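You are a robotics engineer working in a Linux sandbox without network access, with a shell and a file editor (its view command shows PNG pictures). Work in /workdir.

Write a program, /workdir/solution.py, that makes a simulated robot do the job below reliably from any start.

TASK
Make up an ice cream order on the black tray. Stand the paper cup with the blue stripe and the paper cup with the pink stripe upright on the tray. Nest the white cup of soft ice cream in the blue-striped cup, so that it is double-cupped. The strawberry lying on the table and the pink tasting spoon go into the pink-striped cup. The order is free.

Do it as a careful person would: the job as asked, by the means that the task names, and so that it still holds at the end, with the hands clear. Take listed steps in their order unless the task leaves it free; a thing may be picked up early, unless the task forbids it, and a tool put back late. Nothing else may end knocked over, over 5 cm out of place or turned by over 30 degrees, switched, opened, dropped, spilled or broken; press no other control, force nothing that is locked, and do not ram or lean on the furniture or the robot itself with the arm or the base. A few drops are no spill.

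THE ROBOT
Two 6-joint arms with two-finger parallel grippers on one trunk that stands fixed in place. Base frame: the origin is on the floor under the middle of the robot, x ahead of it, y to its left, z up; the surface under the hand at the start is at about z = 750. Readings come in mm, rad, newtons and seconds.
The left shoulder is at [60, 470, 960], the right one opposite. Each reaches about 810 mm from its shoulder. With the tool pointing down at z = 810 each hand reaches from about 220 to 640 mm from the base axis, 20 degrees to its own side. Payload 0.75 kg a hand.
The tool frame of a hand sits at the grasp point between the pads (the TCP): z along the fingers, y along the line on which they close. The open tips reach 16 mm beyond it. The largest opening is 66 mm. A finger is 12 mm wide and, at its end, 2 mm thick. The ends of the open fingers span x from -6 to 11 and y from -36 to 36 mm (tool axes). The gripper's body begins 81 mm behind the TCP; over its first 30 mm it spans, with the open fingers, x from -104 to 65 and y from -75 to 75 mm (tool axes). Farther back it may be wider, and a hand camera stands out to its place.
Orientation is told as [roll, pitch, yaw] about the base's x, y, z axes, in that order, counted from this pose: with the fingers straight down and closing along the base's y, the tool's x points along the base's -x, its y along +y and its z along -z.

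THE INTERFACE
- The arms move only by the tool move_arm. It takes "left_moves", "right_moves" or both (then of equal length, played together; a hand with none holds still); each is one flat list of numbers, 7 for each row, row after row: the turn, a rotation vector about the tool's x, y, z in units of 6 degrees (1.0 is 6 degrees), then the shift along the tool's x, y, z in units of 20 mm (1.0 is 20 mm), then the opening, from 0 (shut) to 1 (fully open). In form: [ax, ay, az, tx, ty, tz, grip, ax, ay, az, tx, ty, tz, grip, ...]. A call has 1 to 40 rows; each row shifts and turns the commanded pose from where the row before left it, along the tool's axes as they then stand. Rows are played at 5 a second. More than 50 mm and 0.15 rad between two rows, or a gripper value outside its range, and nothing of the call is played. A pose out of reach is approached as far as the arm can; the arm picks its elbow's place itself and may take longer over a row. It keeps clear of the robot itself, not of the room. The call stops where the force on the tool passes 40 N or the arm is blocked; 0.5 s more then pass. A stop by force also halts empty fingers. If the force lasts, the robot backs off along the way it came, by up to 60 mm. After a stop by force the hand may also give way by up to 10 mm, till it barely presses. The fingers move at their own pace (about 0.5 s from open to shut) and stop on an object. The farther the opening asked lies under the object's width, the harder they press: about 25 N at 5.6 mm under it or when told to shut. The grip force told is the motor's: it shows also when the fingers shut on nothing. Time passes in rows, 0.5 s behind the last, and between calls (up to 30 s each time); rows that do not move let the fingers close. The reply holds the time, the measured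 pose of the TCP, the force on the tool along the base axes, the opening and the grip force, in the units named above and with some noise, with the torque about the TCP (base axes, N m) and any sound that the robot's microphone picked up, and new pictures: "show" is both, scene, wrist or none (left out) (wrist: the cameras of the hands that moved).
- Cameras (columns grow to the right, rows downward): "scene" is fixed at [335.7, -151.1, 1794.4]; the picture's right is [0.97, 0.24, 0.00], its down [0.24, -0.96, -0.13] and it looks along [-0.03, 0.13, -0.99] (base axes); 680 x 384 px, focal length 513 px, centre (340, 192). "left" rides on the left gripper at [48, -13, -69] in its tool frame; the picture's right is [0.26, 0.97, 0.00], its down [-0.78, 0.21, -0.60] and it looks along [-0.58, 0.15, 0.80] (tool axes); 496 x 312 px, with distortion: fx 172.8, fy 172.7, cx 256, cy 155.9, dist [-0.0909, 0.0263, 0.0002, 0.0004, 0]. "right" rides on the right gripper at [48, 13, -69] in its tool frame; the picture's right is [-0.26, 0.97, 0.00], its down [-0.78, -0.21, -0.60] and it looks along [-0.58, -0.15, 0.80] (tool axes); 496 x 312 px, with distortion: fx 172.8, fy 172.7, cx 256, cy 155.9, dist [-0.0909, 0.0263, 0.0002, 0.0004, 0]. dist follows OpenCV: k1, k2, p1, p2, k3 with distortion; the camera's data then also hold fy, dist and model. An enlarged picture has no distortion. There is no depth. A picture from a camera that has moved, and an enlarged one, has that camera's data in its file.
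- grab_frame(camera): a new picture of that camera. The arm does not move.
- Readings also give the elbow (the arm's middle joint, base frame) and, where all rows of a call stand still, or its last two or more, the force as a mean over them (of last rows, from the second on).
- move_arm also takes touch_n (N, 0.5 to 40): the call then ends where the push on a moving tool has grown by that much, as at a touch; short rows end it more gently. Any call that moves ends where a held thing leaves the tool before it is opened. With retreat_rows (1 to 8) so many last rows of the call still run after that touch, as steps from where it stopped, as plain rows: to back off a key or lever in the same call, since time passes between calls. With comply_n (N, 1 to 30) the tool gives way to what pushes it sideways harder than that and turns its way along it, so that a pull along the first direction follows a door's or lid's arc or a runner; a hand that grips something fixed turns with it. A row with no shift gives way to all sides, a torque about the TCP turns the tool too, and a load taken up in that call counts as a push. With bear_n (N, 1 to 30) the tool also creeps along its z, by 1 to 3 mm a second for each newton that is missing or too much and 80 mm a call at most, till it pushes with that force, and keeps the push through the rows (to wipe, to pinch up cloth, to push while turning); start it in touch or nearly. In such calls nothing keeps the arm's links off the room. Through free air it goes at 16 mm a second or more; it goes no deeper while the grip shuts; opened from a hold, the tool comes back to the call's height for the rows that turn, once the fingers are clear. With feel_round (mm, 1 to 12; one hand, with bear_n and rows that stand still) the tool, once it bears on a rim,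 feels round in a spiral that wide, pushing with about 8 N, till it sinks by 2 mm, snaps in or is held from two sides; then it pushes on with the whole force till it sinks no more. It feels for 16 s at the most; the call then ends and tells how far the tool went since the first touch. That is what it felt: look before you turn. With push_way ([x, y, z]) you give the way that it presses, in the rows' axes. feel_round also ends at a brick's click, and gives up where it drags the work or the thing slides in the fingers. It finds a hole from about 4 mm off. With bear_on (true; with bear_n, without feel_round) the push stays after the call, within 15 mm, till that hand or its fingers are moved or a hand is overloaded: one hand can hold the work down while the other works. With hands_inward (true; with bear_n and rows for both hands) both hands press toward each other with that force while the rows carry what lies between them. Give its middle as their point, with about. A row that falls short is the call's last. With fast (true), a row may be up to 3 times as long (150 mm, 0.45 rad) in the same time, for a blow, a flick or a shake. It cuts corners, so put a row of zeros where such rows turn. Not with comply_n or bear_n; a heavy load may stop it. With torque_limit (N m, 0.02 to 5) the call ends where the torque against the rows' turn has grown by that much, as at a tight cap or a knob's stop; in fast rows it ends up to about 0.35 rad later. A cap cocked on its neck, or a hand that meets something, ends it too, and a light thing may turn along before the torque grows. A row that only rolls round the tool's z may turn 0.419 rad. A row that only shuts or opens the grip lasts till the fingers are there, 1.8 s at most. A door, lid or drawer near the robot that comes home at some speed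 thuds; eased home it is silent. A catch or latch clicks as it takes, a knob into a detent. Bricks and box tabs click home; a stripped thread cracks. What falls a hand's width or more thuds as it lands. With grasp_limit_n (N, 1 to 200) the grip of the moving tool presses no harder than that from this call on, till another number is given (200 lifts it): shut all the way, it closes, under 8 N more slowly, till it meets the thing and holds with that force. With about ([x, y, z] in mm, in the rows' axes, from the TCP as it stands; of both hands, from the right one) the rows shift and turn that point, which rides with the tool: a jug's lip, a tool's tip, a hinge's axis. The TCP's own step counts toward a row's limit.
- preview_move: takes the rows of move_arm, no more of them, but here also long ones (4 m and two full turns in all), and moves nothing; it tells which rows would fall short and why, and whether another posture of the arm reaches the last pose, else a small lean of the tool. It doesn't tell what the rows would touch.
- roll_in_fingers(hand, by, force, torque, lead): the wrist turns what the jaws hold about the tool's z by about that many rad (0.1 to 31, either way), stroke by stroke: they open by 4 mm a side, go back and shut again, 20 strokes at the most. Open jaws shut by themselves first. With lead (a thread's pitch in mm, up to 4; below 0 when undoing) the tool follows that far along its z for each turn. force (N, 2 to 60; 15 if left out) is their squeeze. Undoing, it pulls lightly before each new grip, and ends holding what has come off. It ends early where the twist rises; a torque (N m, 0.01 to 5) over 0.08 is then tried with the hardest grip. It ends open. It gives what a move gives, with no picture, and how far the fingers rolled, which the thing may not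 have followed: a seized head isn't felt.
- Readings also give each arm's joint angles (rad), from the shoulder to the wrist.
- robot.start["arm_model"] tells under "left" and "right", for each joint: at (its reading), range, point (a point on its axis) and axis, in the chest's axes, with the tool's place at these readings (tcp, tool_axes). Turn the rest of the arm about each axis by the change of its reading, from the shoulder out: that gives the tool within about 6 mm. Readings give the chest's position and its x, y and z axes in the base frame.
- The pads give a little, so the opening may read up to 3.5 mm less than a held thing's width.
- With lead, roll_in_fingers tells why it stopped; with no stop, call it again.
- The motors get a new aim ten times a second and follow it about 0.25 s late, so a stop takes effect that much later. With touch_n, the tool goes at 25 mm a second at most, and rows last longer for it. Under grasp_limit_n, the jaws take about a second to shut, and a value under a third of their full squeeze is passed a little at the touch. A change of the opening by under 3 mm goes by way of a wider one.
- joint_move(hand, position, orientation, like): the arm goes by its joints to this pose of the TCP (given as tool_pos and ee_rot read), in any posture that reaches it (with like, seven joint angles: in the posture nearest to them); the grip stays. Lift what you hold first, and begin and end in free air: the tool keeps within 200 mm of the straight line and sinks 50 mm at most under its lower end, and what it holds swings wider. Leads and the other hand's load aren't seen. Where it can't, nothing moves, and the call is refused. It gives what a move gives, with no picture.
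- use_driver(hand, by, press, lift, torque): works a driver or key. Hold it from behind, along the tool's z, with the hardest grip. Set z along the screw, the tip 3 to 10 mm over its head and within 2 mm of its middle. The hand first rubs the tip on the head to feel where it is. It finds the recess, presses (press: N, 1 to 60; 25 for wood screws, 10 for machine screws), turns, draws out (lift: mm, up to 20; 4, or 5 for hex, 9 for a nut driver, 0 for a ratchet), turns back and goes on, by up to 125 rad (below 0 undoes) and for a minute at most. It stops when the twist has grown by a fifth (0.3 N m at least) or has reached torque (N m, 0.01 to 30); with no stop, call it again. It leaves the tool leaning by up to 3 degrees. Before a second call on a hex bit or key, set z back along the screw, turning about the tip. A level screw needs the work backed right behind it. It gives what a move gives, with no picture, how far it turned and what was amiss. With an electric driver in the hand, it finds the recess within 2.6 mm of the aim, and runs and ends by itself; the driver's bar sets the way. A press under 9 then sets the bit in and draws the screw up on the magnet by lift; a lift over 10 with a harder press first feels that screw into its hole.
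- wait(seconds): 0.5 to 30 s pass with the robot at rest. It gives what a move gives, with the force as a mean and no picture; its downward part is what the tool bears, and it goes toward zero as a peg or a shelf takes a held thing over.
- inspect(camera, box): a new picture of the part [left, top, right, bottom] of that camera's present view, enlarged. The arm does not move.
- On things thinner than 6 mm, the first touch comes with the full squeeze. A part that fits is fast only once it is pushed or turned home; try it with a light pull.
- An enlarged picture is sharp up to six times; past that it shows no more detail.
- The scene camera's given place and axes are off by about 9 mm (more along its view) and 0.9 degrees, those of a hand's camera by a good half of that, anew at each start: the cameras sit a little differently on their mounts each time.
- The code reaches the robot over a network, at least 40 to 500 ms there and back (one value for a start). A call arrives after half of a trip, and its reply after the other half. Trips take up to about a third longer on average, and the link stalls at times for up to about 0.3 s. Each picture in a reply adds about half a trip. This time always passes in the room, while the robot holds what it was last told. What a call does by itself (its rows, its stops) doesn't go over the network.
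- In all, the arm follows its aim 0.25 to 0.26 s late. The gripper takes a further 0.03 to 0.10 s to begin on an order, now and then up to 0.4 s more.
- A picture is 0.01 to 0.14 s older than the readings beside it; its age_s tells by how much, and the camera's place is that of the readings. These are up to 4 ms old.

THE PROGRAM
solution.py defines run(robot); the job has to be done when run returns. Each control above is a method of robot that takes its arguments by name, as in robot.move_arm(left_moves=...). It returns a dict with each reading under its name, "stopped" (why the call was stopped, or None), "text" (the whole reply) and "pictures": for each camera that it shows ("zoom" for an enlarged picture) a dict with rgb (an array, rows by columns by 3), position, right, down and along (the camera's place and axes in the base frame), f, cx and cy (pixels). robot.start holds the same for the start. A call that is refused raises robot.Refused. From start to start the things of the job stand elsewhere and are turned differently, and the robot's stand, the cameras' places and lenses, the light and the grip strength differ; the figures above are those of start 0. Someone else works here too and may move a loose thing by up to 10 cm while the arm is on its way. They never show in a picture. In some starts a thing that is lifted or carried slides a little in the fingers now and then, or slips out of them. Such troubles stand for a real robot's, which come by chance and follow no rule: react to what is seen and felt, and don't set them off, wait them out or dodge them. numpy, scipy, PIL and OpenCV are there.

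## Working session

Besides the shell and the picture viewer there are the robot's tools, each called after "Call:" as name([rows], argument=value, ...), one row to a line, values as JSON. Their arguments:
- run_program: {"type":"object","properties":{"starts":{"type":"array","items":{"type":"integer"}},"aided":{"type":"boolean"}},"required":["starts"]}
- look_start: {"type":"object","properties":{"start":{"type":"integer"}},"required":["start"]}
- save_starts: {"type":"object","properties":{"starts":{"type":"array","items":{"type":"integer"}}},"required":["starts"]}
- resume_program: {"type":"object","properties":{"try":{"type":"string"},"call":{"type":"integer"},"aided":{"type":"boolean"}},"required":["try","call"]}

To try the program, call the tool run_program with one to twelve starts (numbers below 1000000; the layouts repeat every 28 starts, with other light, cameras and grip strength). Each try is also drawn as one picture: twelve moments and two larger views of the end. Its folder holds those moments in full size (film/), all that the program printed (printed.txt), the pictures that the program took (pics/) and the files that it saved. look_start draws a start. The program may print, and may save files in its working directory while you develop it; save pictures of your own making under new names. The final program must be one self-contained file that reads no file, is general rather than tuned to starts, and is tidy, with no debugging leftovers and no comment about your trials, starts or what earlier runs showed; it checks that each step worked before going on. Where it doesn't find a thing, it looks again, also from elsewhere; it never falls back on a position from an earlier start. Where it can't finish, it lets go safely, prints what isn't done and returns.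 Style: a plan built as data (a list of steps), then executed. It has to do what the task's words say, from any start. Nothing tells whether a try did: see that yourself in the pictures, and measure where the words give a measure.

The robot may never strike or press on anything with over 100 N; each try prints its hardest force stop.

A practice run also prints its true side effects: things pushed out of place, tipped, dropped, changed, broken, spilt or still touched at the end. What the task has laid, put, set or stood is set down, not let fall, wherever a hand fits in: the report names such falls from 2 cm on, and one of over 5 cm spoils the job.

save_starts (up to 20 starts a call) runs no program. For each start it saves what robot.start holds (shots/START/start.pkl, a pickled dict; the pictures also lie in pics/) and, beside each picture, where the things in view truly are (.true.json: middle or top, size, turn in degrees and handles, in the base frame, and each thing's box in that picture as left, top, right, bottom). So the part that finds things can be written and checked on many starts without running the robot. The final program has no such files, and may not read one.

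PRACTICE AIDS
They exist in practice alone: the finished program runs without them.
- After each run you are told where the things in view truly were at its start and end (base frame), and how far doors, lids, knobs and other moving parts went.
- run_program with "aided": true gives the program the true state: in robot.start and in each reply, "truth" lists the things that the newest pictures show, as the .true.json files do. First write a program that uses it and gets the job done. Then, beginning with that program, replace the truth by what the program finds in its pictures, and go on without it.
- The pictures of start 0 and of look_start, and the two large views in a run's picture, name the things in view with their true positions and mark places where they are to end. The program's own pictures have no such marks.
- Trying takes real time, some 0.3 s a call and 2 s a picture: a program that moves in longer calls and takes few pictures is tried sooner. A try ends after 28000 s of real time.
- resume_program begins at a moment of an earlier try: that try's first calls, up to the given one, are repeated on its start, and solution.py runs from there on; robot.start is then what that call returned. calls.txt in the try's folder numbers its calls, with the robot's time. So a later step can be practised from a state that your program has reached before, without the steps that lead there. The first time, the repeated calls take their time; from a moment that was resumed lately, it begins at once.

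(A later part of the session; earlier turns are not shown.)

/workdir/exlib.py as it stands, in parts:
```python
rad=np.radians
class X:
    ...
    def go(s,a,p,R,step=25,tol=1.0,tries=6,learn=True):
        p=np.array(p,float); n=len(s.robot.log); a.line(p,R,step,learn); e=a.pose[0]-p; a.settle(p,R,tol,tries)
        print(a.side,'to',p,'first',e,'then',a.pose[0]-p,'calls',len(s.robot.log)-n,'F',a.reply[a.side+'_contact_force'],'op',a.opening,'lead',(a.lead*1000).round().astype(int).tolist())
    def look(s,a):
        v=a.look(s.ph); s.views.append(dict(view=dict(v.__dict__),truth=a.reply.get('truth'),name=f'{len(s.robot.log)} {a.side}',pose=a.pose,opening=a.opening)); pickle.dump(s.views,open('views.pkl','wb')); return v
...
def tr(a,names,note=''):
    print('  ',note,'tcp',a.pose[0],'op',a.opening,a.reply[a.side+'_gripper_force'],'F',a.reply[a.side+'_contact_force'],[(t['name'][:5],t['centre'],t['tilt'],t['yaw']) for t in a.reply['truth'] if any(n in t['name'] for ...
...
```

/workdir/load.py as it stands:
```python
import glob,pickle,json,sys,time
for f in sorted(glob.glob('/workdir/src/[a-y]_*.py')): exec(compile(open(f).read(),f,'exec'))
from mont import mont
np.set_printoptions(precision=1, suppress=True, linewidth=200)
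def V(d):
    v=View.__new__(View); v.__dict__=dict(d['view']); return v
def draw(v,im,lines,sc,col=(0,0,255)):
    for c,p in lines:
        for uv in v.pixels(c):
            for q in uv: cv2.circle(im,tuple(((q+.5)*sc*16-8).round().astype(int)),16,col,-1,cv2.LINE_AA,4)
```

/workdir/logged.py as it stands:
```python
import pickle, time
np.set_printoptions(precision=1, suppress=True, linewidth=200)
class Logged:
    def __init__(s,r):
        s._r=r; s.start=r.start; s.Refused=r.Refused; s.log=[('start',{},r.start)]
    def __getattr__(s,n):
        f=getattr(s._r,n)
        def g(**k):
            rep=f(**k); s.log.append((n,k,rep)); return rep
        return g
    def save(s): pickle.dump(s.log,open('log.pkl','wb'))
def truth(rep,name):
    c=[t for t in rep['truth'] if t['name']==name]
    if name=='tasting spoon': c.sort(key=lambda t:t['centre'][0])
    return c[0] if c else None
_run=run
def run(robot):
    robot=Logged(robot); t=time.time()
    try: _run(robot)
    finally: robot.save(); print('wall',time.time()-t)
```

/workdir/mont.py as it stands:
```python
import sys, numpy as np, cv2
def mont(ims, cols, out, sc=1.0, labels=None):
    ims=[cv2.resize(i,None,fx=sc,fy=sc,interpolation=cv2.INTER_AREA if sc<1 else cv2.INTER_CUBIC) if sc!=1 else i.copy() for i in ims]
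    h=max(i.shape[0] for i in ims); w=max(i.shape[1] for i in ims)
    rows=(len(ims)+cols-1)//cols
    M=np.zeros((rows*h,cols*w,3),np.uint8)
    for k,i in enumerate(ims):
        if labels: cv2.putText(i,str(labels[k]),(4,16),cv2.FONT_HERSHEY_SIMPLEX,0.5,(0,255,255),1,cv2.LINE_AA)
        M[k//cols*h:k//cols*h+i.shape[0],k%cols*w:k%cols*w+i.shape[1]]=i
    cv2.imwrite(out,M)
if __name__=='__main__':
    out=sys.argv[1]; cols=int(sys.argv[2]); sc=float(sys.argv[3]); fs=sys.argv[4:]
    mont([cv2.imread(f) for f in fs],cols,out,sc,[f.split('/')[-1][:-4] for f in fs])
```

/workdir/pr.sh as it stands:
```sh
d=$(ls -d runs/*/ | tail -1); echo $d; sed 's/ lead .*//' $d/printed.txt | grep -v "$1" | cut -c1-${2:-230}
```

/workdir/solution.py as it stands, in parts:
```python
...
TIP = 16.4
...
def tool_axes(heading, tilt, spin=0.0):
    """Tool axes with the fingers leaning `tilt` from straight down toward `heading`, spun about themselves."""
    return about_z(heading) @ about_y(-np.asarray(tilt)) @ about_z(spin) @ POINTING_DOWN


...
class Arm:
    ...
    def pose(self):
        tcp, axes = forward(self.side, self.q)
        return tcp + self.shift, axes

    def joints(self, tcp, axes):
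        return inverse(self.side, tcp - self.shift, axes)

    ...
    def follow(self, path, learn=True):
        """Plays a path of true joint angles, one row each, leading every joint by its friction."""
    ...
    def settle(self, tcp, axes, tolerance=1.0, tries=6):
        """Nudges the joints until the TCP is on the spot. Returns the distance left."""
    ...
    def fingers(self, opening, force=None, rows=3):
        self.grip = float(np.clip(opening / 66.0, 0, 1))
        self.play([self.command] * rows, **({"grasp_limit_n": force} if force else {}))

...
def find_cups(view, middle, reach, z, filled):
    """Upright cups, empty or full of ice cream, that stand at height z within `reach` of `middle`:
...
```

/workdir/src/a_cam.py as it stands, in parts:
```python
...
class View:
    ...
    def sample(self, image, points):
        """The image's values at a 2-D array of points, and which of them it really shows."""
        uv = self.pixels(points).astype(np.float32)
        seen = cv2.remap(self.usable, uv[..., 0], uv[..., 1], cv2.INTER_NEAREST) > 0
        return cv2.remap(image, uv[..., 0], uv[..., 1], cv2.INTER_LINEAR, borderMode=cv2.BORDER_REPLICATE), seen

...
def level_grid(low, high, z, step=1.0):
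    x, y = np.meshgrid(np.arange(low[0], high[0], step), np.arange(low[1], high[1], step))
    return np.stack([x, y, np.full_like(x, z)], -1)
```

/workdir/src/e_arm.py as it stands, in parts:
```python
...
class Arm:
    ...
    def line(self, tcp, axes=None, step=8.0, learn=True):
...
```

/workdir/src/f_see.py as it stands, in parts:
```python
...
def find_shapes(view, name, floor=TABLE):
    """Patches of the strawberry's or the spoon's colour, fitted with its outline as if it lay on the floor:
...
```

View /workdir/start0/pics/000_scene.png

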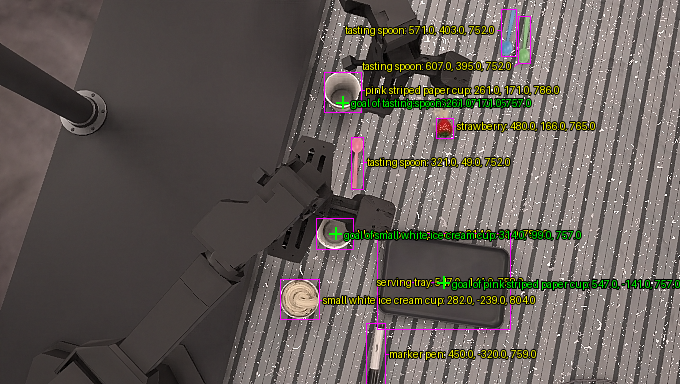

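```bash
cd /workdir; ls runs runs/008*; cat shots/0/pics/000_scene.true.json | head -150 | tr -d ' \n'; echo; cat runs/008*/printed.txt | cut -c1-260 | tail -30
```

```text
runs:
003_start0
004_start0
004_start1
005_start5
006_start5
007_start5
008_start5

runs/008_start5:
calls.txt
film
film.png
log.pkl
pics
printed.txt
solution.py
{"time_s":0.0,"things":[{"name":"bluestripedpapercup","centre":[314.0,-99.0,786.0],"size":[69.0,67.0,71.0],"yaw":-132.0,"tilt":0,"foot_top_z":[750.0,821.0],"box":[316,218,353,249]},{"name":"servingtray","centre":[547.0,-141.0,758.0],"size":[160.0,250.0,16.0],"yaw":96.0,"tilt":0,"foot_top_z":[750.0,766.0],"box":[377,233,510,329]},{"name":"smallwhiteicecreamcup","centre":[282.0,-239.0,804.0],"size":[69.0,69.0,108.0],"yaw":174.0,"tilt":0,"foot_top_z":[750.0,858.0],"box":[280,279,319,319]},{"name":"pinkstripedpapercup","centre":[261.0,171.0,786.0],"size":[69.0,67.0,71.0],"yaw":-129.0,"tilt":0,"foot_top_z":[750.0,821.0],"box":[324,72,361,112]},{"name":"strawberry","centre":[480.0,166.0,765.0],"size":[39.0,34.0,29.0],"yaw":-82.0,"tilt":0,"foot_top_z":[750.0,779.0],"box":[436,118,453,138]},{"name":"tastingspoon","centre":[321.0,49.0,752.0],"size":[108.0,25.0,5.0],"yaw":100.0,"tilt":0,"foot_top_z":[750.0,755.0],"box":[351,137,363,189]},{"name":"tastingspoon","centre":[571.0,403.0,752.0],"size":[108.0,25.0,5.0],"yaw":-89.0,"tilt":0,"foot_top_z":[750.0,755.0],"box":[501,9,516,56]},{"name":"markerpen","centre":[450.0,-320.0,759.0],"size":[135.0,20.0,18.0],"yaw":-85.0,"tilt":0,"foot_top_z":[750.0,768.0],"box":[366,323,385,384]},{"name":"tastingspoon","centre":[607.0,395.0,752.0],"size":[108.0,25.0,5.0],"yaw":-85.0,"tilt":0,"foot_top_z":[750.0,755.0],"box":[518,16,530,63]}]}
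right to [ 357.8 -306.8  900.8] first [-1.1  0.9  1.1] then [-1.1  0.9  1.1] calls 1 F [-1.3, -3.0, -12.7] op 62.5 lead [[-5, -29, -14, 1, 1, -2], [4, 2, 5, -1, 6, 0]]
   90 tcp [ 356.7 -306.   901.9] op 62.5 10.8 F [-1.3, -3.0, -12.7] [('small', [350.0, -296.0, 895.0], 0, -82.0)]
    tcp [ 358.3 -306.1  904.1] op 62.5 10.6 F [3.7, 0.3, -9.3] [('small', [352.0, -296.0, 897.0], 1, -82.0)]
right to [ 297.  -122.   900.8] first [-2.2 -0.1 -3.6] then [-0.3 -0.6  0. ] calls 6 F [7.6, 5.8, -7.2] op 62.5 lead [[-5, -29, -16, 1, -1, 0], [3, -2, 5, 2, 6, 0]]
    tcp [ 296.6 -122.6  900.9] op 62.5 10.6 F [7.6, 5.8, -7.2] [('blue ', [290.0, -112.0, 786.0], 0, -124.0), ('small', [291.0, -113.0, 894.0], 0, -82.0)]
right to [ 297.  -122.   870.8] first [-2.5 -1.1 -2. ] then [-0.2 -2.2 -3.3] calls 2 F [-9.7, -8.1, -0.2] op 62.5 lead [[-5, -29, -16, 1, -1, 0], [3, -2, 5, 2, 6, 0]]
   60 tcp [ 296.7 -124.2  867.6] op 62.5 10.5 F [-9.7, -8.1, -0.2] [('blue ', [290.0, -112.0, 786.0], 0, -124.0), ('small', [291.0, -115.0, 861.0], 1, -82.0)]
right to [ 297.  -122.   855.8] first [ 1.8 -1.4 -1.1] then [-0.5  0.5 -1.2] calls 2 F [3.4, 3.0, 3.5] op 62.5 lead [[-5, -29, -16, 1, -1, 0], [3, -2, 5, 2, 6, 0]]
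   45 tcp [ 296.5 -121.5  854.6] op 62.5 10.0 F [3.4, 3.0, 3.5] [('blue ', [290.0, -113.0, 786.0], 0, -123.0), ('small', [290.0, -112.0, 848.0], 0, -82.0)]
right to [ 297.  -122.   846.8] first [-1.  -0.6 -2.6] then [-1.  -1.7 -4.7] calls 2 F [-2.4, -6.0, -9.2] op 62.5 lead [[-5, -29, -16, 1, -1, 0], [3, -2, 5, 2, 6, 0]]
   36 tcp [ 296.  -123.8  842.2] op 62.5 9.9 F [-2.4, -6.0, -9.2] [('blue ', [290.0, -114.0, 786.0], 0, -123.0), ('small', [290.0, -114.0, 836.0], 1, -83.0)]
right to [ 297.  -122.   842.8] first [-0.5  0.3 -0.7] then [-0.5  0.3 -0.7] calls 1 F [-6.2, -3.8, 5.5] op 62.5 lead [[-5, -29, -16, 1, -1, 0], [3, -2, 5, 2, 6, 0]]
   32 tcp [ 296.5 -121.7  842.1] op 62.5 10.5 F [-6.2, -3.8, 5.5] [('blue ', [290.0, -114.0, 786.0], 0, -123.0), ('small', [291.0, -112.0, 836.0], 0, -82.0)]
right to [ 297.  -122.   839.8] first [ 0.1 -0.3 -0.9] then [ 0.1 -0.3 -0.9] calls 1 F [-5.7, -5.1, 6.0] op 62.5 lead [[-5, -29, -16, 1, -1, 0], [3, -2, 5, 2, 6, 0]]
   29 tcp [ 297.1 -122.3  838.9] op 62.5 9.8 F [-5.7, -5.1, 6.0] [('blue ', [291.0, -113.0, 786.0], 0, -123.0), ('small', [291.0, -113.0, 832.0], 0, -82.0)]
   open tcp [ 297.8 -122.3  839. ] op 66.1 0.0 F [-5.9, -7.3, 6.9] [('blue ', [291.0, -113.0, 786.0], 1, -124.0), ('small', [291.0, -113.0, 830.0], 0, -82.0)]
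   open tcp [ 298.2 -122.   839.2] op 66.1 0.0 F [-3.6, -4.0, 6.3] [('blue ', [291.0, -113.0, 786.0], 1, -125.0), ('small', [292.0, -114.0, 830.0], 0, -83.0)]
right to [ 295.7 -124.7  839.8] first [-0.  -0.4 -1.9] then [-0.  -0.4 -1.9] calls 1 F [6.9, 9.9, -10.2] op 66.1 lead [[-5, -29, -16, 1, -1, 0], [3, -2, 6, 2, 6, 0]]
   -3 tcp [ 295.6 -125.1  838. ] op 66.1 0.0 F [6.9, 9.9, -10.2] [('blue ', [291.0, -113.0, 786.0], 0, -125.0), ('small', [291.0, -113.0, 830.0], 0, -83.0)]
right to [ 294.4 -127.5  839.8] first [ 0.8 -1.1 -1.9] then [ 0.8 -1.1 -1.9] calls 1 F [6.2, 11.0, -10.3] op 66.1 lead [[-5, -29, -16, 1, -1, 0], [3, -2, 6, 2, 6, 0]]
   -6 tcp [ 295.2 -128.6  838. ] op 66.1 0.0 F [6.2, 11.0, -10.3] [('blue ', [291.0, -113.0, 786.0], 0, -125.0), ('small', [291.0, -113.0, 830.0], 0, -83.0)]
right to [ 292.7 -131.1  839.8] first [ 0.6 -1.5 -1.6] then [ 0.6 -1.5 -1.6] calls 1 F [6.8, 9.5, -10.4] op 66.1 lead [[-5, -29, -16, 1, -1, 0], [3, -2, 5, 2, 6, 0]]
   -10 tcp [ 293.3 -132.6  838.3] op 66.1 0.1 F [6.8, 9.5, -10.4] [('blue ', [291.0, -113.0, 786.0], 0, -125.0), ('small', [291.0, -113.0, 830.0], 0, -83.0)]
right to [ 290.6 -135.6  839.8] first [-0.4 -1.5 -1.9] then [-0.4 -1.5 -1.9] calls 1 F [7.9, 9.6, -10.1] op 66.1 lead [[-5, -29, -16, 1, -1, 0], [3, -2, 4, 2, 6, 0]]
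   -15 tcp [ 290.2 -137.1  837.9] op 66.1 0.0 F [7.9, 9.6, -10.1] [('blue ', [291.0, -113.0, 786.0], 0, -125.0), ('small', [291.0, -113.0, 830.0], 0, -83.0)]
right to [ 286.4 -144.7  839.8] first [ 0.8 -1.3 -0.5] then [ 0.8 -1.3 -0.5] calls 1 F [6.2, 10.5, -9.4] op 66.1 lead [[-5, -29, -16, 1, -1, 0], [3, -2, 4, 2, 8, 0]]
   -25 tcp [ 287.2 -146.   839.3] op 66.1 0.0 F [6.2, 10.5, -9.4] [('blue ', [291.0, -113.0, 786.0], 0, -125.0), ('small', [291.0, -113.0, 830.0], 0, -83.0)]
right to [ 277.9 -162.8  839.8] first [ 2.4 -0.   1.2] then [ 2.4 -0.   1.2] calls 1 F [6.8, 9.3, -9.1] op 66.1 lead [[-2, -26, -16, 1, -1, -5], [3, -2, 7, 2, 13, 0]]
   -45 tcp [ 280.3 -162.9  841.1] op 66.1 0.0 F [6.8, 9.3, -9.1] [('blue ', [291.0, -113.0, 786.0], 0, -125.0), ('small', [291.0, -113.0, 830.0], 0, -83.0)]
wall 121.203786611557
```

```bash
cd /workdir; cat > t.py <<'E'
from load import *
S=pickle.load(open('w/scene.pkl','rb'))
ims=[];lab=[]
for i in sorted(range(28),key=lambda i:S[i]['view']['place'][0])[::3][:9]:
    v=V(S[i]); g=level_grid((-100,-650),(300,650),835,2.0); a,s=v.sample(v.rgb,g); a=(255*(a/255.)**0.6*s[...,None]).astype(np.uint8); a=a[...,::-1].copy()
    for x in (0,100,150,200): cv2.line(a,((x+100)//2,0),((x+100)//2,700),(0,255,0))
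    ims.append(a); lab.append(str(v.place[[0,2]].astype(int)))
mont(ims,9,'w/m1.png',1.0,lab)
E
python t.py; cat runs/008_start5/calls.txt | head -20
```

```text
1 1.8 s joint_move
2 4.1 s joint_move
3 4.4 s grab_frame
4 7.5 s move_arm
5 8.7 s move_arm
6 9.6 s move_arm
7 13.1 s move_arm
8 14.1 s move_arm
9 19.3 s move_arm
10 20.2 s move_arm
11 21.6 s move_arm
12 22.6 s move_arm
13 25.2 s move_arm
14 26.0 s move_arm
15 27.1 s joint_move
16 29.3 s move_arm
17 31.7 s move_arm
18 32.9 s move_arm
19 34.1 s move_arm
20 35.0 s move_arm
```

View /workdir/w/m1.png

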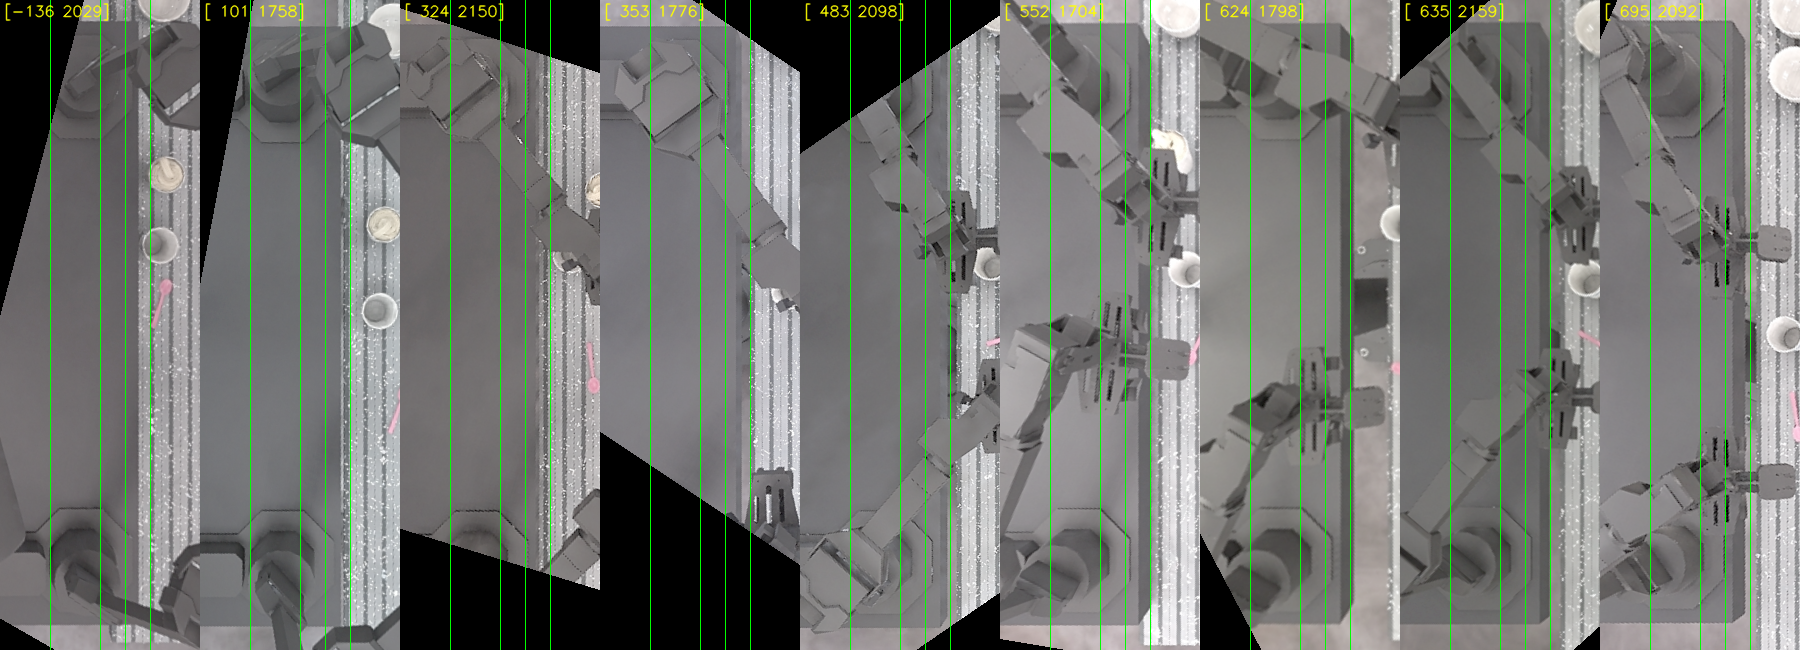

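View /workdir/runs/008_start5/film.png

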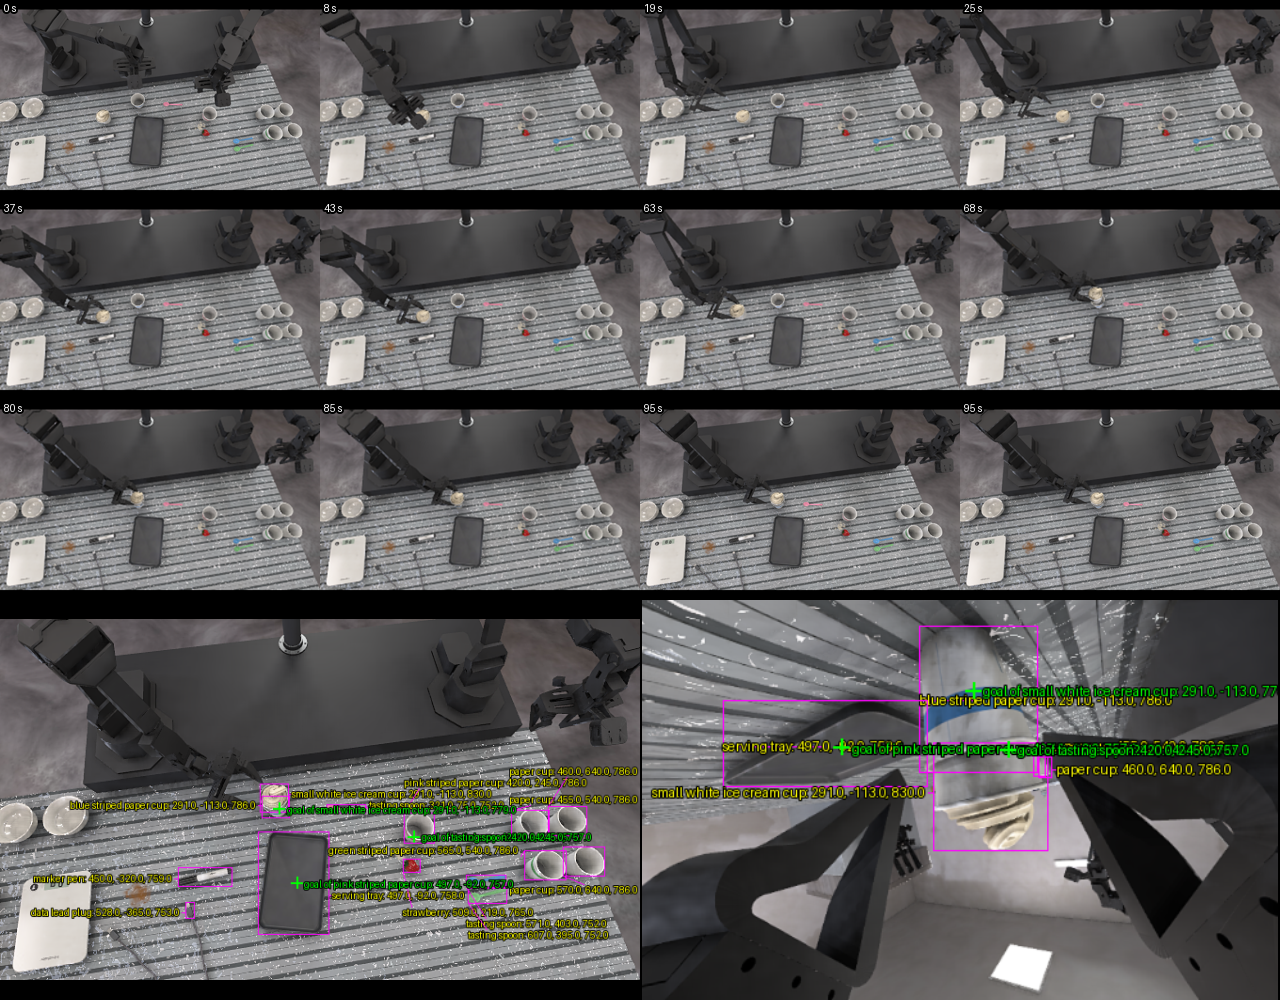

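```bash
cd /workdir; python - <<'E'
from load import *
S=pickle.load(open('w/scene.pkl','rb'))
for i in range(28):
    print(i,[(t['name'][:6],[int(c) for c in t['centre'][:2]],int(t['yaw'])) for t in S[i]['truth'] if any(k in t['name'] for k in('blue','pink','white','tray','straw')) or ('spoon' in t['name'] and t['centre'][0]<520)])
E
cat runs/008_start5/printed.txt | head -5 | cut -c1-700
```

```text
0 [('blue s', [314, -99], -132), ('servin', [547, -141], 96), ('small ', [282, -239], 174), ('pink s', [261, 171], -129), ('strawb', [480, 166], -82), ('tastin', [321, 49], 100)]
1 [('blue s', [300, -61], 7), ('servin', [594, -58], 93), ('small ', [351, -241], -35), ('pink s', [416, 267], -104), ('strawb', [684, 205], 6), ('tastin', [411, 159], -40)]
2 [('blue s', [277, 23], 98), ('servin', [544, 45], 93), ('small ', [373, -123], 119), ('pink s', [477, 257], -18), ('strawb', [676, 197], 136), ('tastin', [278, 189], 80)]
3 [('blue s', [269, -112], 49), ('servin', [440, -80], 0), ('small ', [236, -359], 33), ('pink s', [341, 196], 147), ('strawb', [579, -6], -35), ('tastin', [272, 35], 117)]
4 [('blue s', [224, -154], -30), ('servin', [440, -80], 0), ('small ', [237, -297], 56), ('pink s', [399, 130], -102), ('strawb', [611, 49], 138), ('tastin', [245, -27], -73)]
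5 [('blue s', [290, -112], -124), ('servin', [497, -92], -104), ('small ', [351, -297], -80), ('pink s', [420, 245], 86), ('strawb', [509, 219], -117), ('tastin', [321, 75], -100)]
6 [('blue s', [299, 8], -23), ('servin', [490, 70], 0), ('small ', [368, -241], -91), ('pink s', [411, 369], -97), ('strawb', [609, 142], -28), ('tastin', [275, 138], -69)]
7 [('blue s', [273, -148], -89), ('servin', [626, -100], -90), ('small ', [384, -116], -75), ('pink s', [495, 199], -133), ('strawb', [663, 150], 78), ('tastin', [351, 2], -84)]
8 [('blue s', [301, -52], 112), ('servin', [553, -74], -1), ('small ', [295, -249], 103), ('pink s', [433, 252], -170), ('strawb', [570, 162], -96), ('tastin', [305, 83], -39)]
9 [('blue s', [327, -87], 104), ('servin', [637, -80], -113), ('small ', [307, -251], -14), ('pink s', [521, 209], -131), ('strawb', [631, 189], -119), ('tastin', [297, 43], -65)]
10 [('blue s', [275, -132], -161), ('servin', [547, -98], -86), ('small ', [361, -348], -22), ('pink s', [409, 208], 43), ('strawb', [532, 225], -35), ('tastin', [308, 12], -18)]
11 [('blue s', [266, -76], 18), ('servin', [526, -23], 178), ('small ', [397, -220], -126), ('pink s', [537, 237], -98), ('strawb', [646, 112], -6), ('tastin', [262, 92], 72)]
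12 [('blue s', [229, -146], -52), ('servin', [472, -69], -84), ('small ', [393, -311], 158), ('pink s', [311, 147], -63), ('strawb', [532, 109], -82), ('tastin', [265, -45], -153)]
13 [('blue s', [246, -141], -137), ('servin', [526, -87], 36), ('small ', [312, -272], -38), ('pink s', [373, 159], -81), ('strawb', [493, 235], 159), ('tastin', [287, 104], 83)]
14 [('blue s', [359, 33], 151), ('servin', [559, -21], -76), ('small ', [305, -209], -140), ('pink s', [441, 214], 99), ('strawb', [660, 223], 178), ('tastin', [240, 46], -163)]
15 [('blue s', [290, -203], 135), ('servin', [615, -126], 107), ('small ', [440, -367], -127), ('pink s', [497, 72], 30), ('strawb', [676, 202], 59), ('tastin', [302, 119], -158)]
16 [('blue s', [238, -40], -2), ('servin', [498, 0], -84), ('small ', [327, -262], 100), ('pink s', [384, 194], -103), ('strawb', [677, 219], -159), ('tastin', [246, 86], -174)]
17 [('blue s', [267, -94], 31), ('servin', [596, -36], -99), ('small ', [381, -78], -139), ('pink s', [378, 265], -86), ('strawb', [577, 183], 175), ('tastin', [279, 30], 29)]
18 [('blue s', [262, -158], 128), ('servin', [542, -90], 111), ('small ', [269, -284], -53), ('pink s', [456, 175], -103), ('strawb', [596, 146], 152), ('tastin', [302, -45], -19)]
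19 [('blue s', [271, -243], -57), ('servin', [516, -155], -180), ('small ', [328, -355], 173), ('pink s', [441, 95], -112), ('strawb', [653, -137], -127), ('tastin', [294, -45], 71)]
20 [('blue s', [240, -22], 58), ('servin', [588, -58], -61), ('small ', [290, -248], -37), ('pink s', [378, 73], -1), ('strawb', [579, 207], -76), ('tastin', [259, 127], -55)]
21 [('blue s', [267, -168], -24), ('servin', [473, 42], -1), ('small ', [304, -275], 123), ('pink s', [328, 184], -155), ('strawb', [582, 252], 56), ('tastin', [349, -69], 92)]
22 [('blue s', [418, 136], -98), ('servin', [613, 86], -96), ('small ', [419, -88], 8), ('pink s', [402, 335], 43), ('strawb', [685, 242], 110), ('tastin', [271, 47], 92)]
23 [('blue s', [326, 74], -160), ('servin', [650, 130], 172), ('small ', [352, -144], 15), ('pink s', [478, 300], 35), ('strawb', [617, 401], 122), ('tastin', [261, 256], 82)]
24 [('blue s', [223, -211], -67), ('servin', [440, -80], 0), ('small ', [234, -329], 9), ('pink s', [367, 259], 38), ('strawb', [504, 203], -131), ('tastin', [207, 0], 107)]
25 [('blue s', [283, -72], -22), ('servin', [557, -33], -6), ('small ', [338, -249], 135), ('pink s', [471, 292], 167), ('strawb', [588, 160], 66), ('tastin', [342, 215], -76)]
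26 [('blue s', [337, -53], -100), ('servin', [611, -50], 0), ('small ', [299, -246], 62), ('pink s', [428, 241], 75), ('strawb', [659, 173], -32), ('tastin', [287, 114], -102)]
27 [('blue s', [257, -31], 42), ('servin', [544, -24], 79), ('small ', [267, -207], -58), ('pink s', [414, 248], 146), ('strawb', [541, 115], 17), ('tastin', [309, 185], -71)]
right to [ 338.7 -347.6  810.8] first [-0.8 -0.1 -0.1] then [-0.8 -0.1 -0.1] calls 1 F [-8.1, -0.1, 8.0] op 66.1 lead [[-5, -28, -12, -3, -4, -2], [4, 2, 5, 6, 6, 2]]
right to [ 353.5 -315.9  810.8] first [ 0.5 -0.2 -0.7] then [ 0.5 -0.2 -0.7] calls 1 F [-10.6, -1.7, 7.6] op 66.1 lead [[-5, -28, -12, -3, -1, -2], [2, 2, 5, 3, 6, 5]]
    tcp [ 354.1 -316.1  810.1] op 66.1 0.0 F [-10.6, -1.7, 7.6] [('small', [351.0, -297.0, 804.0], 0, -80.0)]
right to [ 355.6 -311.4  810.8] first [ 1.  -0.8 -2. ] then [-0.3  0.  -0.8] calls 3 F [9.5, 1.4, -12.8] op 66.1 lead [[-5, -28, -12, -3, -1, -2], [4, 2, 5, 3, 6, 2]]
    tcp [ 355.4 -311.3  810. ] op 66.1 0.1 F [9.5, 1.4, -12.8] [('small', [351.0, -297.0, 804.0], 0, -82.0)]
```

```bash
cd /workdir; cat > ex6.py <<'E'
def shape(v,name,near):
    c=[s for s in find_shapes(v,name) if np.linalg.norm(s[0][:2]-near[:2])<130]
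    print('  ',name,[(s[0],round(np.degrees(s[1])),round(s[2],2)) for s in c]); return c[0]
def route(a,p,R):
    q0=a.q; q1=a.joints(np.array(p,float),R); n=int(np.abs(q1-q0).max()/0.07)+1
    a.follow(q0+(q1-q0)*np.arange(1,n+1)[:,None]/n); a.settle(np.array(p,float),R,2,1)
def run(robot):
    x=X(robot); A=x.L
    sp,yaw,_=shape(x.sv,'spoon',np.array([321,75.]))
    f=np.array([np.cos(yaw),np.sin(yaw),0]); tau=rad(25); R=tool_axes(yaw,tau,0)
    def tip(P,R): return P-R@[2.6,0,TIP]
    route(A,tip(sp-30*f+[0,0,170],R),R); v=x.look(A)
    x.go(A,tip(sp-30*f+[0,0,70],R),R,20,3,1); v=x.look(A); sp,yaw,_=shape(v,'spoon',sp); tr(A,'tasting')
    A.fingers(30)
    f=np.array([np.cos(yaw),np.sin(yaw),0]); R=tool_axes(yaw,tau,0); g=sp-30*f; g[2]=750
    x.go(A,tip(g+[0,0,25],R),R,10,1,3); v=x.look(A); shape(v,'spoon',sp)
    x.go(A,tip(g+[0,0,1],R),R,5,1,1,False)
    A.fingers(0,15,7); tr(A,'tasting','closed')
    x.go(A,tip(g+[0,0,10],R),R,5,1,0); tr(A,'tasting','up')
    x.go(A,tip(g+[0,0,200],R),R,20,1,0); tr(A,'tasting','up'); x.look(A)
    c=find_cups(x.sv,np.array([420.,245]),60,750,False)[0][0]; print('cup',c)
    h=rad(-30); T=rad(40); R=tool_axes(h,T,np.pi); f=np.array([np.cos(h),np.sin(h),0])
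    route(A,tip(c+[0,0,200]-10*f,R),R); v=x.look(A); tr(A,'tasting')
    cs=find_cups(v,c[:2],100,750,False); print(cs); c=cs[0][0]
    x.go(A,tip(c+[0,0,170]+28*f,R),R,10,1.5,2); x.look(A); tr(A,'tasting')
    x.go(A,tip(c+[0,0,125]+22*f,R),R,10,1.5,1); tr(A,'tasting,pink')
    x.go(A,tip(c+[0,0,88]+20*f,R),R,5,1.5,1); x.look(A); tr(A,'tasting,pink')
    A.fingers(22); tr(A,'tasting,pink','open')
    x.go(A,tip(c+[0,0,88]+20*f,R)-50*R[:,2],R,10,3,0); tr(A,'tasting,pink'); A.fingers(66); x.look(A)
    x.go(A,A.pose[0]+[0,0,60],R,20,3,0)
    b,yaw,_=shape(x.sv,'strawberry',np.array([509,219.])); yaw+=np.pi
    R=tool_axes(yaw,rad(0),0); route(A,tip(b+[0,0,170],R),R); 
    x.go(A,tip(b+[0,0,70],R),R,20,3,1); v=x.look(A); b,yaw,_=shape(v,'strawberry',b); yaw+=np.pi; tr(A,'straw')
    R=tool_axes(yaw,rad(0),0); A.fingers(50)
    x.go(A,tip(b+[0,0,25],R),R,10,1,3)
    x.go(A,tip(b+[0,0,-6],R),R,5,1,2)
    A.fingers(0,6,8); tr(A,'straw','closed')
    x.go(A,tip(b+[0,0,10],R),R,5,1,0); tr(A,'straw','up')
    x.go(A,tip(b+[0,0,150],R),R,20,1,0); tr(A,'straw','up')
    R=tool_axes(h,0,0)
    route(A,tip(c+[0,0,150]-20*f,R),R); v=x.look(A); cs=find_cups(v,c[:2],100,750,False); print(cs); c=cs[0][0]; tr(A,'straw,pink,tasting')
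    x.go(A,tip(c+[0,0,100]-4*f,R),R,10,1,3); x.look(A)
    x.go(A,tip(c+[0,0,58]-4*f,R),R,5,1,2); tr(A,'straw,pink,tasting')
    A.fingers(A.opening+5); tr(A,'straw,pink,tasting','open')
    x.go(A,tip(c+[0,0,130]-4*f,R),R,10,3,0); A.fingers(66); x.look(A); tr(A,'straw,pink,tasting','open')
E
cat src/[a-f]_*.py exlib.py ex6.py logged.py > solution.py
```

```text
(no output)
```

Call:
run_program(starts=[5], aided=true)

```text
start 5: the program crashed; ended at 96 s after 43 calls; force stops 0; side effects: none; picture: runs/009_start5/film.png
truly, at the start (base frame, mm): blue striped paper cup middle [290.0, -112.0, 786.0], turned -124.0 degrees; serving tray middle [497.0, -92.0, 758.0], turned -104.0 degrees; small white ice cream cup middle [351.0, -297.0, 804.0], turned -80.0 degrees; pink striped paper cup middle [420.0, 245.0, 786.0], turned 86.0 degrees; strawberry middle [509.0, 219.0, 765.0], turned -117.0 degrees; tasting spoon middle [321.0, 75.0, 752.0], turned -100.0 degrees; tasting spoon middle [571.0, 403.0, 752.0], turned -89.0 degrees; tasting spoon middle [607.0, 395.0, 752.0], turned -85.0 degrees; marker pen middle [450.0, -320.0, 759.0], turned -85.0 degrees; paper cup middle [455.0, 540.0, 786.0], turned -40.0 degrees
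truly, at the end (base frame, mm): blue striped paper cup middle [290.0, -112.0, 786.0], turned -124.0 degrees; serving tray middle [497.0, -92.0, 758.0], turned -104.0 degrees; small white ice cream cup middle [351.0, -297.0, 804.0], turned -80.0 degrees; pink striped paper cup middle [420.0, 245.0, 786.0], turned 86.0 degrees; strawberry middle [509.0, 219.0, 765.0], turned -117.0 degrees; tasting spoon middle [537.0, 130.0, 752.0], turned 152.0 degrees; tasting spoon middle [571.0, 403.0, 752.0], turned -89.0 degrees; tasting spoon middle [607.0, 395.0, 752.0], turned -85.0 degrees; paper cup middle [455.0, 540.0, 786.0], turned -40.0 degrees; green striped paper cup middle [565.0, 540.0, 786.0], turned 160.0 degrees; sundae bowl middle [240.0, -670.0, 773.0], turned -90.0 degrees; marker pen middle [450.0, -320.0, 759.0], turned -85.0 degrees; kitchen scale tare button middle [414.0, -745.0, 769.0], slid to -0.0 (shut 0.0, open 2.0); data lead plug middle [556.0, -552.0, 753.0], turned -140.0 degrees; kitchen scale middle [500.0, -690.0, 759.0], turned -90.0 degrees; data lead plug middle [528.0, -365.0, 753.0], turned -165.0 degrees
truly, parts that move: kitchen scale tare button slides from 0 (shut) to 2 (open) mm: -0 at the start, -0 to -0 on the way, -0 at the end
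[506.6 152.  844.5] op 21.4 0.0 F [-4.5, 3.5, -1.1] [('pink ', [420.0, 245.0, 786.0], 0, 86.0), ('tasti', [537.0, 130.0, 752.0], 0, 152.0), ('tasti', [571.0, 403.0, 752.0], 0, -89.0), ('tasti', [607.0, 395.0, 752.0], 0, -85.0)]
left to [480.9 166.3 886.8] first [-1.1  1.9 -5.7] then [-1.1  1.9 -5.7] calls 1 F [12.1, -9.7, -8.3] op 21.4 lead [[-4, -37, -18, -1, -10, -3], [1, -2, 5, 0, 2, -1]]
    tcp [479.9 168.1 881.1] op 21.4 0.2 F [12.1, -9.7, -8.3] [('pink ', [420.0, 245.0, 786.0], 0, 86.0), ('tasti', [537.0, 130.0, 752.0], 0, 152.0), ('tasti', [571.0, 403.0, 752.0], 0, -89.0), ('tasti', [607.0, 395.0, 752.0], 0, -85.0)]
left look: corr [ 0.3 -0.2 -0.3] 0.02 offs [ 0.1 -0.  -0.2  0.3 -1.1 -1. ] [6.7 0.  0.2] (np.int64(528), 553)
left to [479.9 168.2 940.8] first [-0.1 -0.1 -0.8] then [-0.1 -0.1 -0.8] calls 1 F [0.5, 0.1, -9.7] op 66.0 lead [[-4, -38, -16, -1, -10, -6], [1, -2, 5, 3, -1, -1]]
   strawberry [(array([517.1, 216.3, 765. ]), 240, np.float64(0.35))]
left to [518.4 218.6 851.4] first [-0.2  0.7 -1.5] then [-0.2  0.7 -1.5] calls 1 F [4.2, -1.3, 5.9] op 66.0 lead [[-3, -38, -17, -1, -9, -6], [1, -4, 4, 3, 4, 2]]
left look: corr [-0.9  0.3 -0.7] 0.08 offs [-0.1  0.2 -0.6  0.4 -1.  -1.2] [4.3 0.  0.4] (np.int64(353), 377)
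   strawberry [(array([521.8, 215.4, 765. ]), 0, np.float64(0.35))]
    tcp [517.3 219.6 848.4] op 66.0 0.0 F [3.2, -1.2, 5.7] [('straw', [509.0, 219.0, 765.0], 0, -117.0)]
wall 162.24731063842773
Traceback (most recent call last):
  File "solution.py", line 681, in run
    try: _run(robot)
         ~~~~^^^^^^^
  File "solution.py", line 652, in run
    x.go(A,tip(b+[0,0,25],R),R,10,1,3)
    ~~~~^^^^^^^^^^^^^^^^^^^^^^^^^^^^^^
  File "solution.py", line 598, in go
    p=np.array(p,float); n=len(s.robot.log); a.line(p,R,step,learn); e=a.pose[0]-p; a.settle(p,R,tol,tries)
                                             ~~~~~~^^^^^^^^^^^^^^^^
  File "solution.py", line 337, in line
    self.follow(path, learn)
    ~~~~~~~~~~~^^^^^^^^^^^^^
  File "solution.py", line 321, in follow
    self.play(commands)
    ~~~~~~~~~^^^^^^^^^^
  File "solution.py", line 309, in play
    raise Trouble(f"the {self.side} arm stopped short: {self.reply['stopped'] or 'out of reach'}")
<run_path>.Trouble: the left arm stopped short: out of reach
```

```bash
cd /workdir; bash pr.sh xxxx 260 | sed "s/, ('tasti', \[571.*//" | head -50; ls runs/009_start5/pics | grep png
```

```text
runs/009_start5/
clock: 1.8
left_tool_pos: [304.3, 499.1, 1044.1]
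left_ee_rot: [-0.004, 0.016, -0.005]
left_contact_force: [13.5, 1.8, 3.3]
left_ft_torque: [-0.07, -0.46, 0.04]
left_opening: 65.9
left_gripper_force: 0.1
left_joint angles: [-0.12, -0.361, 0.0, 1.991, 0.002, 1.527, -0.126]
left_elbow: [11.9, 464.0, 1264.4]
right_tool_pos: [276.1, -89.2, 1054.8]
right_ee_rot: [-0.012, 0.007, 0.0]
right_contact_force: [-4.3, -7.4, -5.5]
right_ft_torque: [0.34, -0.14, 0.04]
right_opening: 66.1
right_gripper_force: 0.1
right_joint angles: [1.054, 0.286, 0.0, 1.206, 0.0, 1.663, 1.054]
right_elbow: [131.8, -348.1, 123
   spoon [(array([331.6,  76.1, 753. ]), 259, np.float64(0.22))]
left mount [ 48.4  -9.7 -68.9] 1.0
left look: corr [10.8 -2.   2.6] 1.53 offs [-0.2 -0.  -0.2  0.3 -0.9 -1.2] [6.4 0.  0.2] (np.int64(371), 377)
left to [337.9 110.1 839. ] first [-0.9 -0.2 -1.6] then [-0.9 -0.2 -1.6] calls 1 F [2.6, -1.9, 5.9] op 65.9
left mount [ 48.4  -9.8 -68.8] 1.0
left look: corr [-0.5 -0.4  0.4] 0.28 offs [-0.3 -0.  -0.3  0.6 -0.6 -1.4] [ 6.2  0.  -0.2] (np.int64(304), 317)
   spoon [(array([332.4,  72.7, 753. ]), 260, np.float64(0.19))]
    tcp [336.3 109.6 836.4] op 65.9 0.0 F [2.3, -1.5, 7.3] [('tasti', [321.0, 75.0, 752.0], 0, -100.0)
left to [338.4 106.7 791. ] first [-1.9  2.2 -0.5] then [-0.1 -0.7 -1.7] calls 4 F [3.5, -3.1, -5.4] op 29.9
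left look: corr [-0.2  0.1  0.3] 0.09 offs [-0.3 -0.1 -0.3  0.4 -0.6 -1.3] [ 5.8  0.  -0.2] (np.int64(155), 166)
   spoon [(array([332.3,  72.9, 753. ]), 260, np.float64(0.23))]
left to [338.4 106.7 767. ] first [-0.2 -0.7  2.5] then [ 0.3 -0.7  2.3] calls 2 F [-2.7, 7.2, 19.2] op 31.2
   closed tcp [338.4 104.3 769.6] op 8.1 17.5 F [-4.1, 4.6, 14.8] [('tasti', [322.0, 74.0, 753.0], 0, -100.0)
left to [338.4 106.7 776. ] first [-1.8  1.6 -6.2] then [-1.8  1.6 -6.2] calls 1 F [4.1, -5.1, -9.6] op 8.0
   up tcp [336.6 108.3 769.8] op 8.0 17.1 F [4.1, -5.1, -9.6] [('tasti', [320.0, 79.0, 753.0], 1, -100.0)
left to [338.4 106.7 966. ] first [ 0.1 -0.7 -6.4] then [ 0.1 -0.7 -6.4] calls 1 F [-0.3, -0.7, -9.5] op 7.7
   up tcp [338.5 106.  959.5] op 7.7 16.4 F [-0.3, -0.7, -9.5] [('tasti', [323.0, 79.0, 942.0], 1, -100.0)
left look: corr [ 1.1 -0.3 -0.4] 0.06 offs [-0.2 -0.  -0.2  0.5 -0.8 -1.4] [6.9 0.  0.4] (np.int64(334), 335)
cup [431.1 246.3 750. ]
left look: corr [ 0.  -1.9  0.8] 0.31 offs [ 0.  -0.1 -0.4  0.2 -0.9 -1. ] [ 6.7  0.  -0.5] (np.int64(537), 545)
    tcp [410.1 255.6 961.2] op 7.8 16.1 F [11.9, -8.8, -0.3] [('tasti', [402.0, 255.0, 929.0], 66, 151.0)
[(array([502.3, 154. , 749.6]), np.float64(0.22070249603241726)), (array([332.8, 263.3, 750.4]), np.float64(0.1807960389658813)), (array([453.8, 263.7, 749.8]), np.float64(0.1762568831097336))]
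left to [515.7 146.2 930.5] first [-2.9  0.6 -2.4] then [-0.5  1.4 -3.4] calls 3 F [10.1, -8.4, 0.5] op 7.8
left look: corr [-0.3  0.  -0.1] 0.01 offs [ 0.  -0.1 -0.4  0.2 -0.9 -0.9] [ 6.4  0.  -0.6] (np.int64(494), 503)
    tcp [514.4 148.2 926.3] op 7.8 16.3 F [9.9, -8.9, 0.8] [('tasti', [505.0, 147.0, 894.0], 65, 153.0)
left to [510.5 149.2 885.5] first [-0.8  0.2 -2.4] then [-1.2 -0.4 -3. ] calls 2 F [-4.1, 3.5, -3.4] op 7.8
    tcp [509.3 148.8 882.5] op 7.8 15.8 F [-4.1, 3.5, -3.4] [('pink ', [420.0, 245.0, 786.0], 0, 86.0), ('tasti', [500.0, 148.0, 850.0], 65, 151.0)
left to [508.8 150.2 848.5] first [-0.4 -1.1 -1.4] then [ 0.2  1.3 -3.3] calls 2 F [7.7, -7.6, -3.0] op 7.8
left look: corr [-1.  -0.   0.2] 0.13 offs [ 0.  -0.  -0.2  0.3 -1.1 -1. ] [6.3 0.  0.5] (np.int64(347), 354)
    tcp [507.8 151.6 845.2] op 7.8 16.3 F [6.6, -6.7, -1.6] [('pink ', [420.0, 245.0, 786.0], 0, 86.0), ('tasti', [499.0, 150.0, 813.0], 65, 152.0)
   open tcp [506.6 152.  844.5] op 21.4 0.0 F [-4.5, 3.5, -1.1] [('pink ', [420.0, 245.0, 786.0], 0, 86.0), ('tasti', [537.0, 130.0, 752.0], 0, 152.0)
left to [480.9 166.3 886.8] first [-1.1  1.9 -5.7] then [-1.1  1.9 -5.7] calls 1 F [12.1, -9.7, -8.3] op 21.4
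000_left.png
000_right.png
000_scene.png
003_scene.png
007_left.png
009_left.png
016_left.png
024_left.png
027_left.png
032_left.png
038_left.png
044_left.png
053_left.png
```

View /workdir/runs/009_start5/film.png

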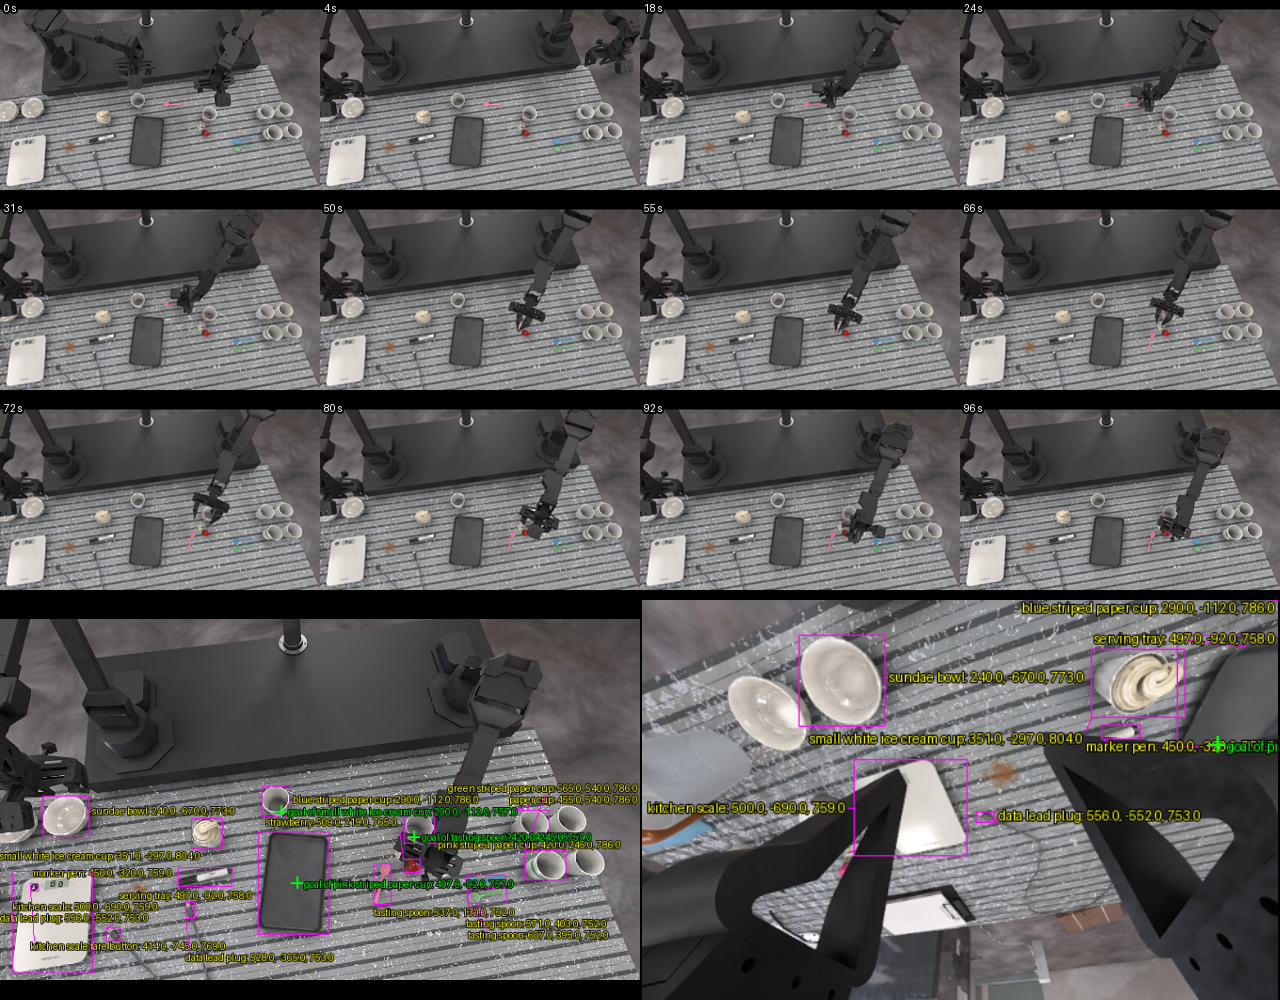

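```bash
cd /workdir; python mont.py w/m1.png 3 1.2 runs/009_start5/pics/0{07,09,16,24,27,32,38,44,53}_left.png
```

```text
(no output)
```

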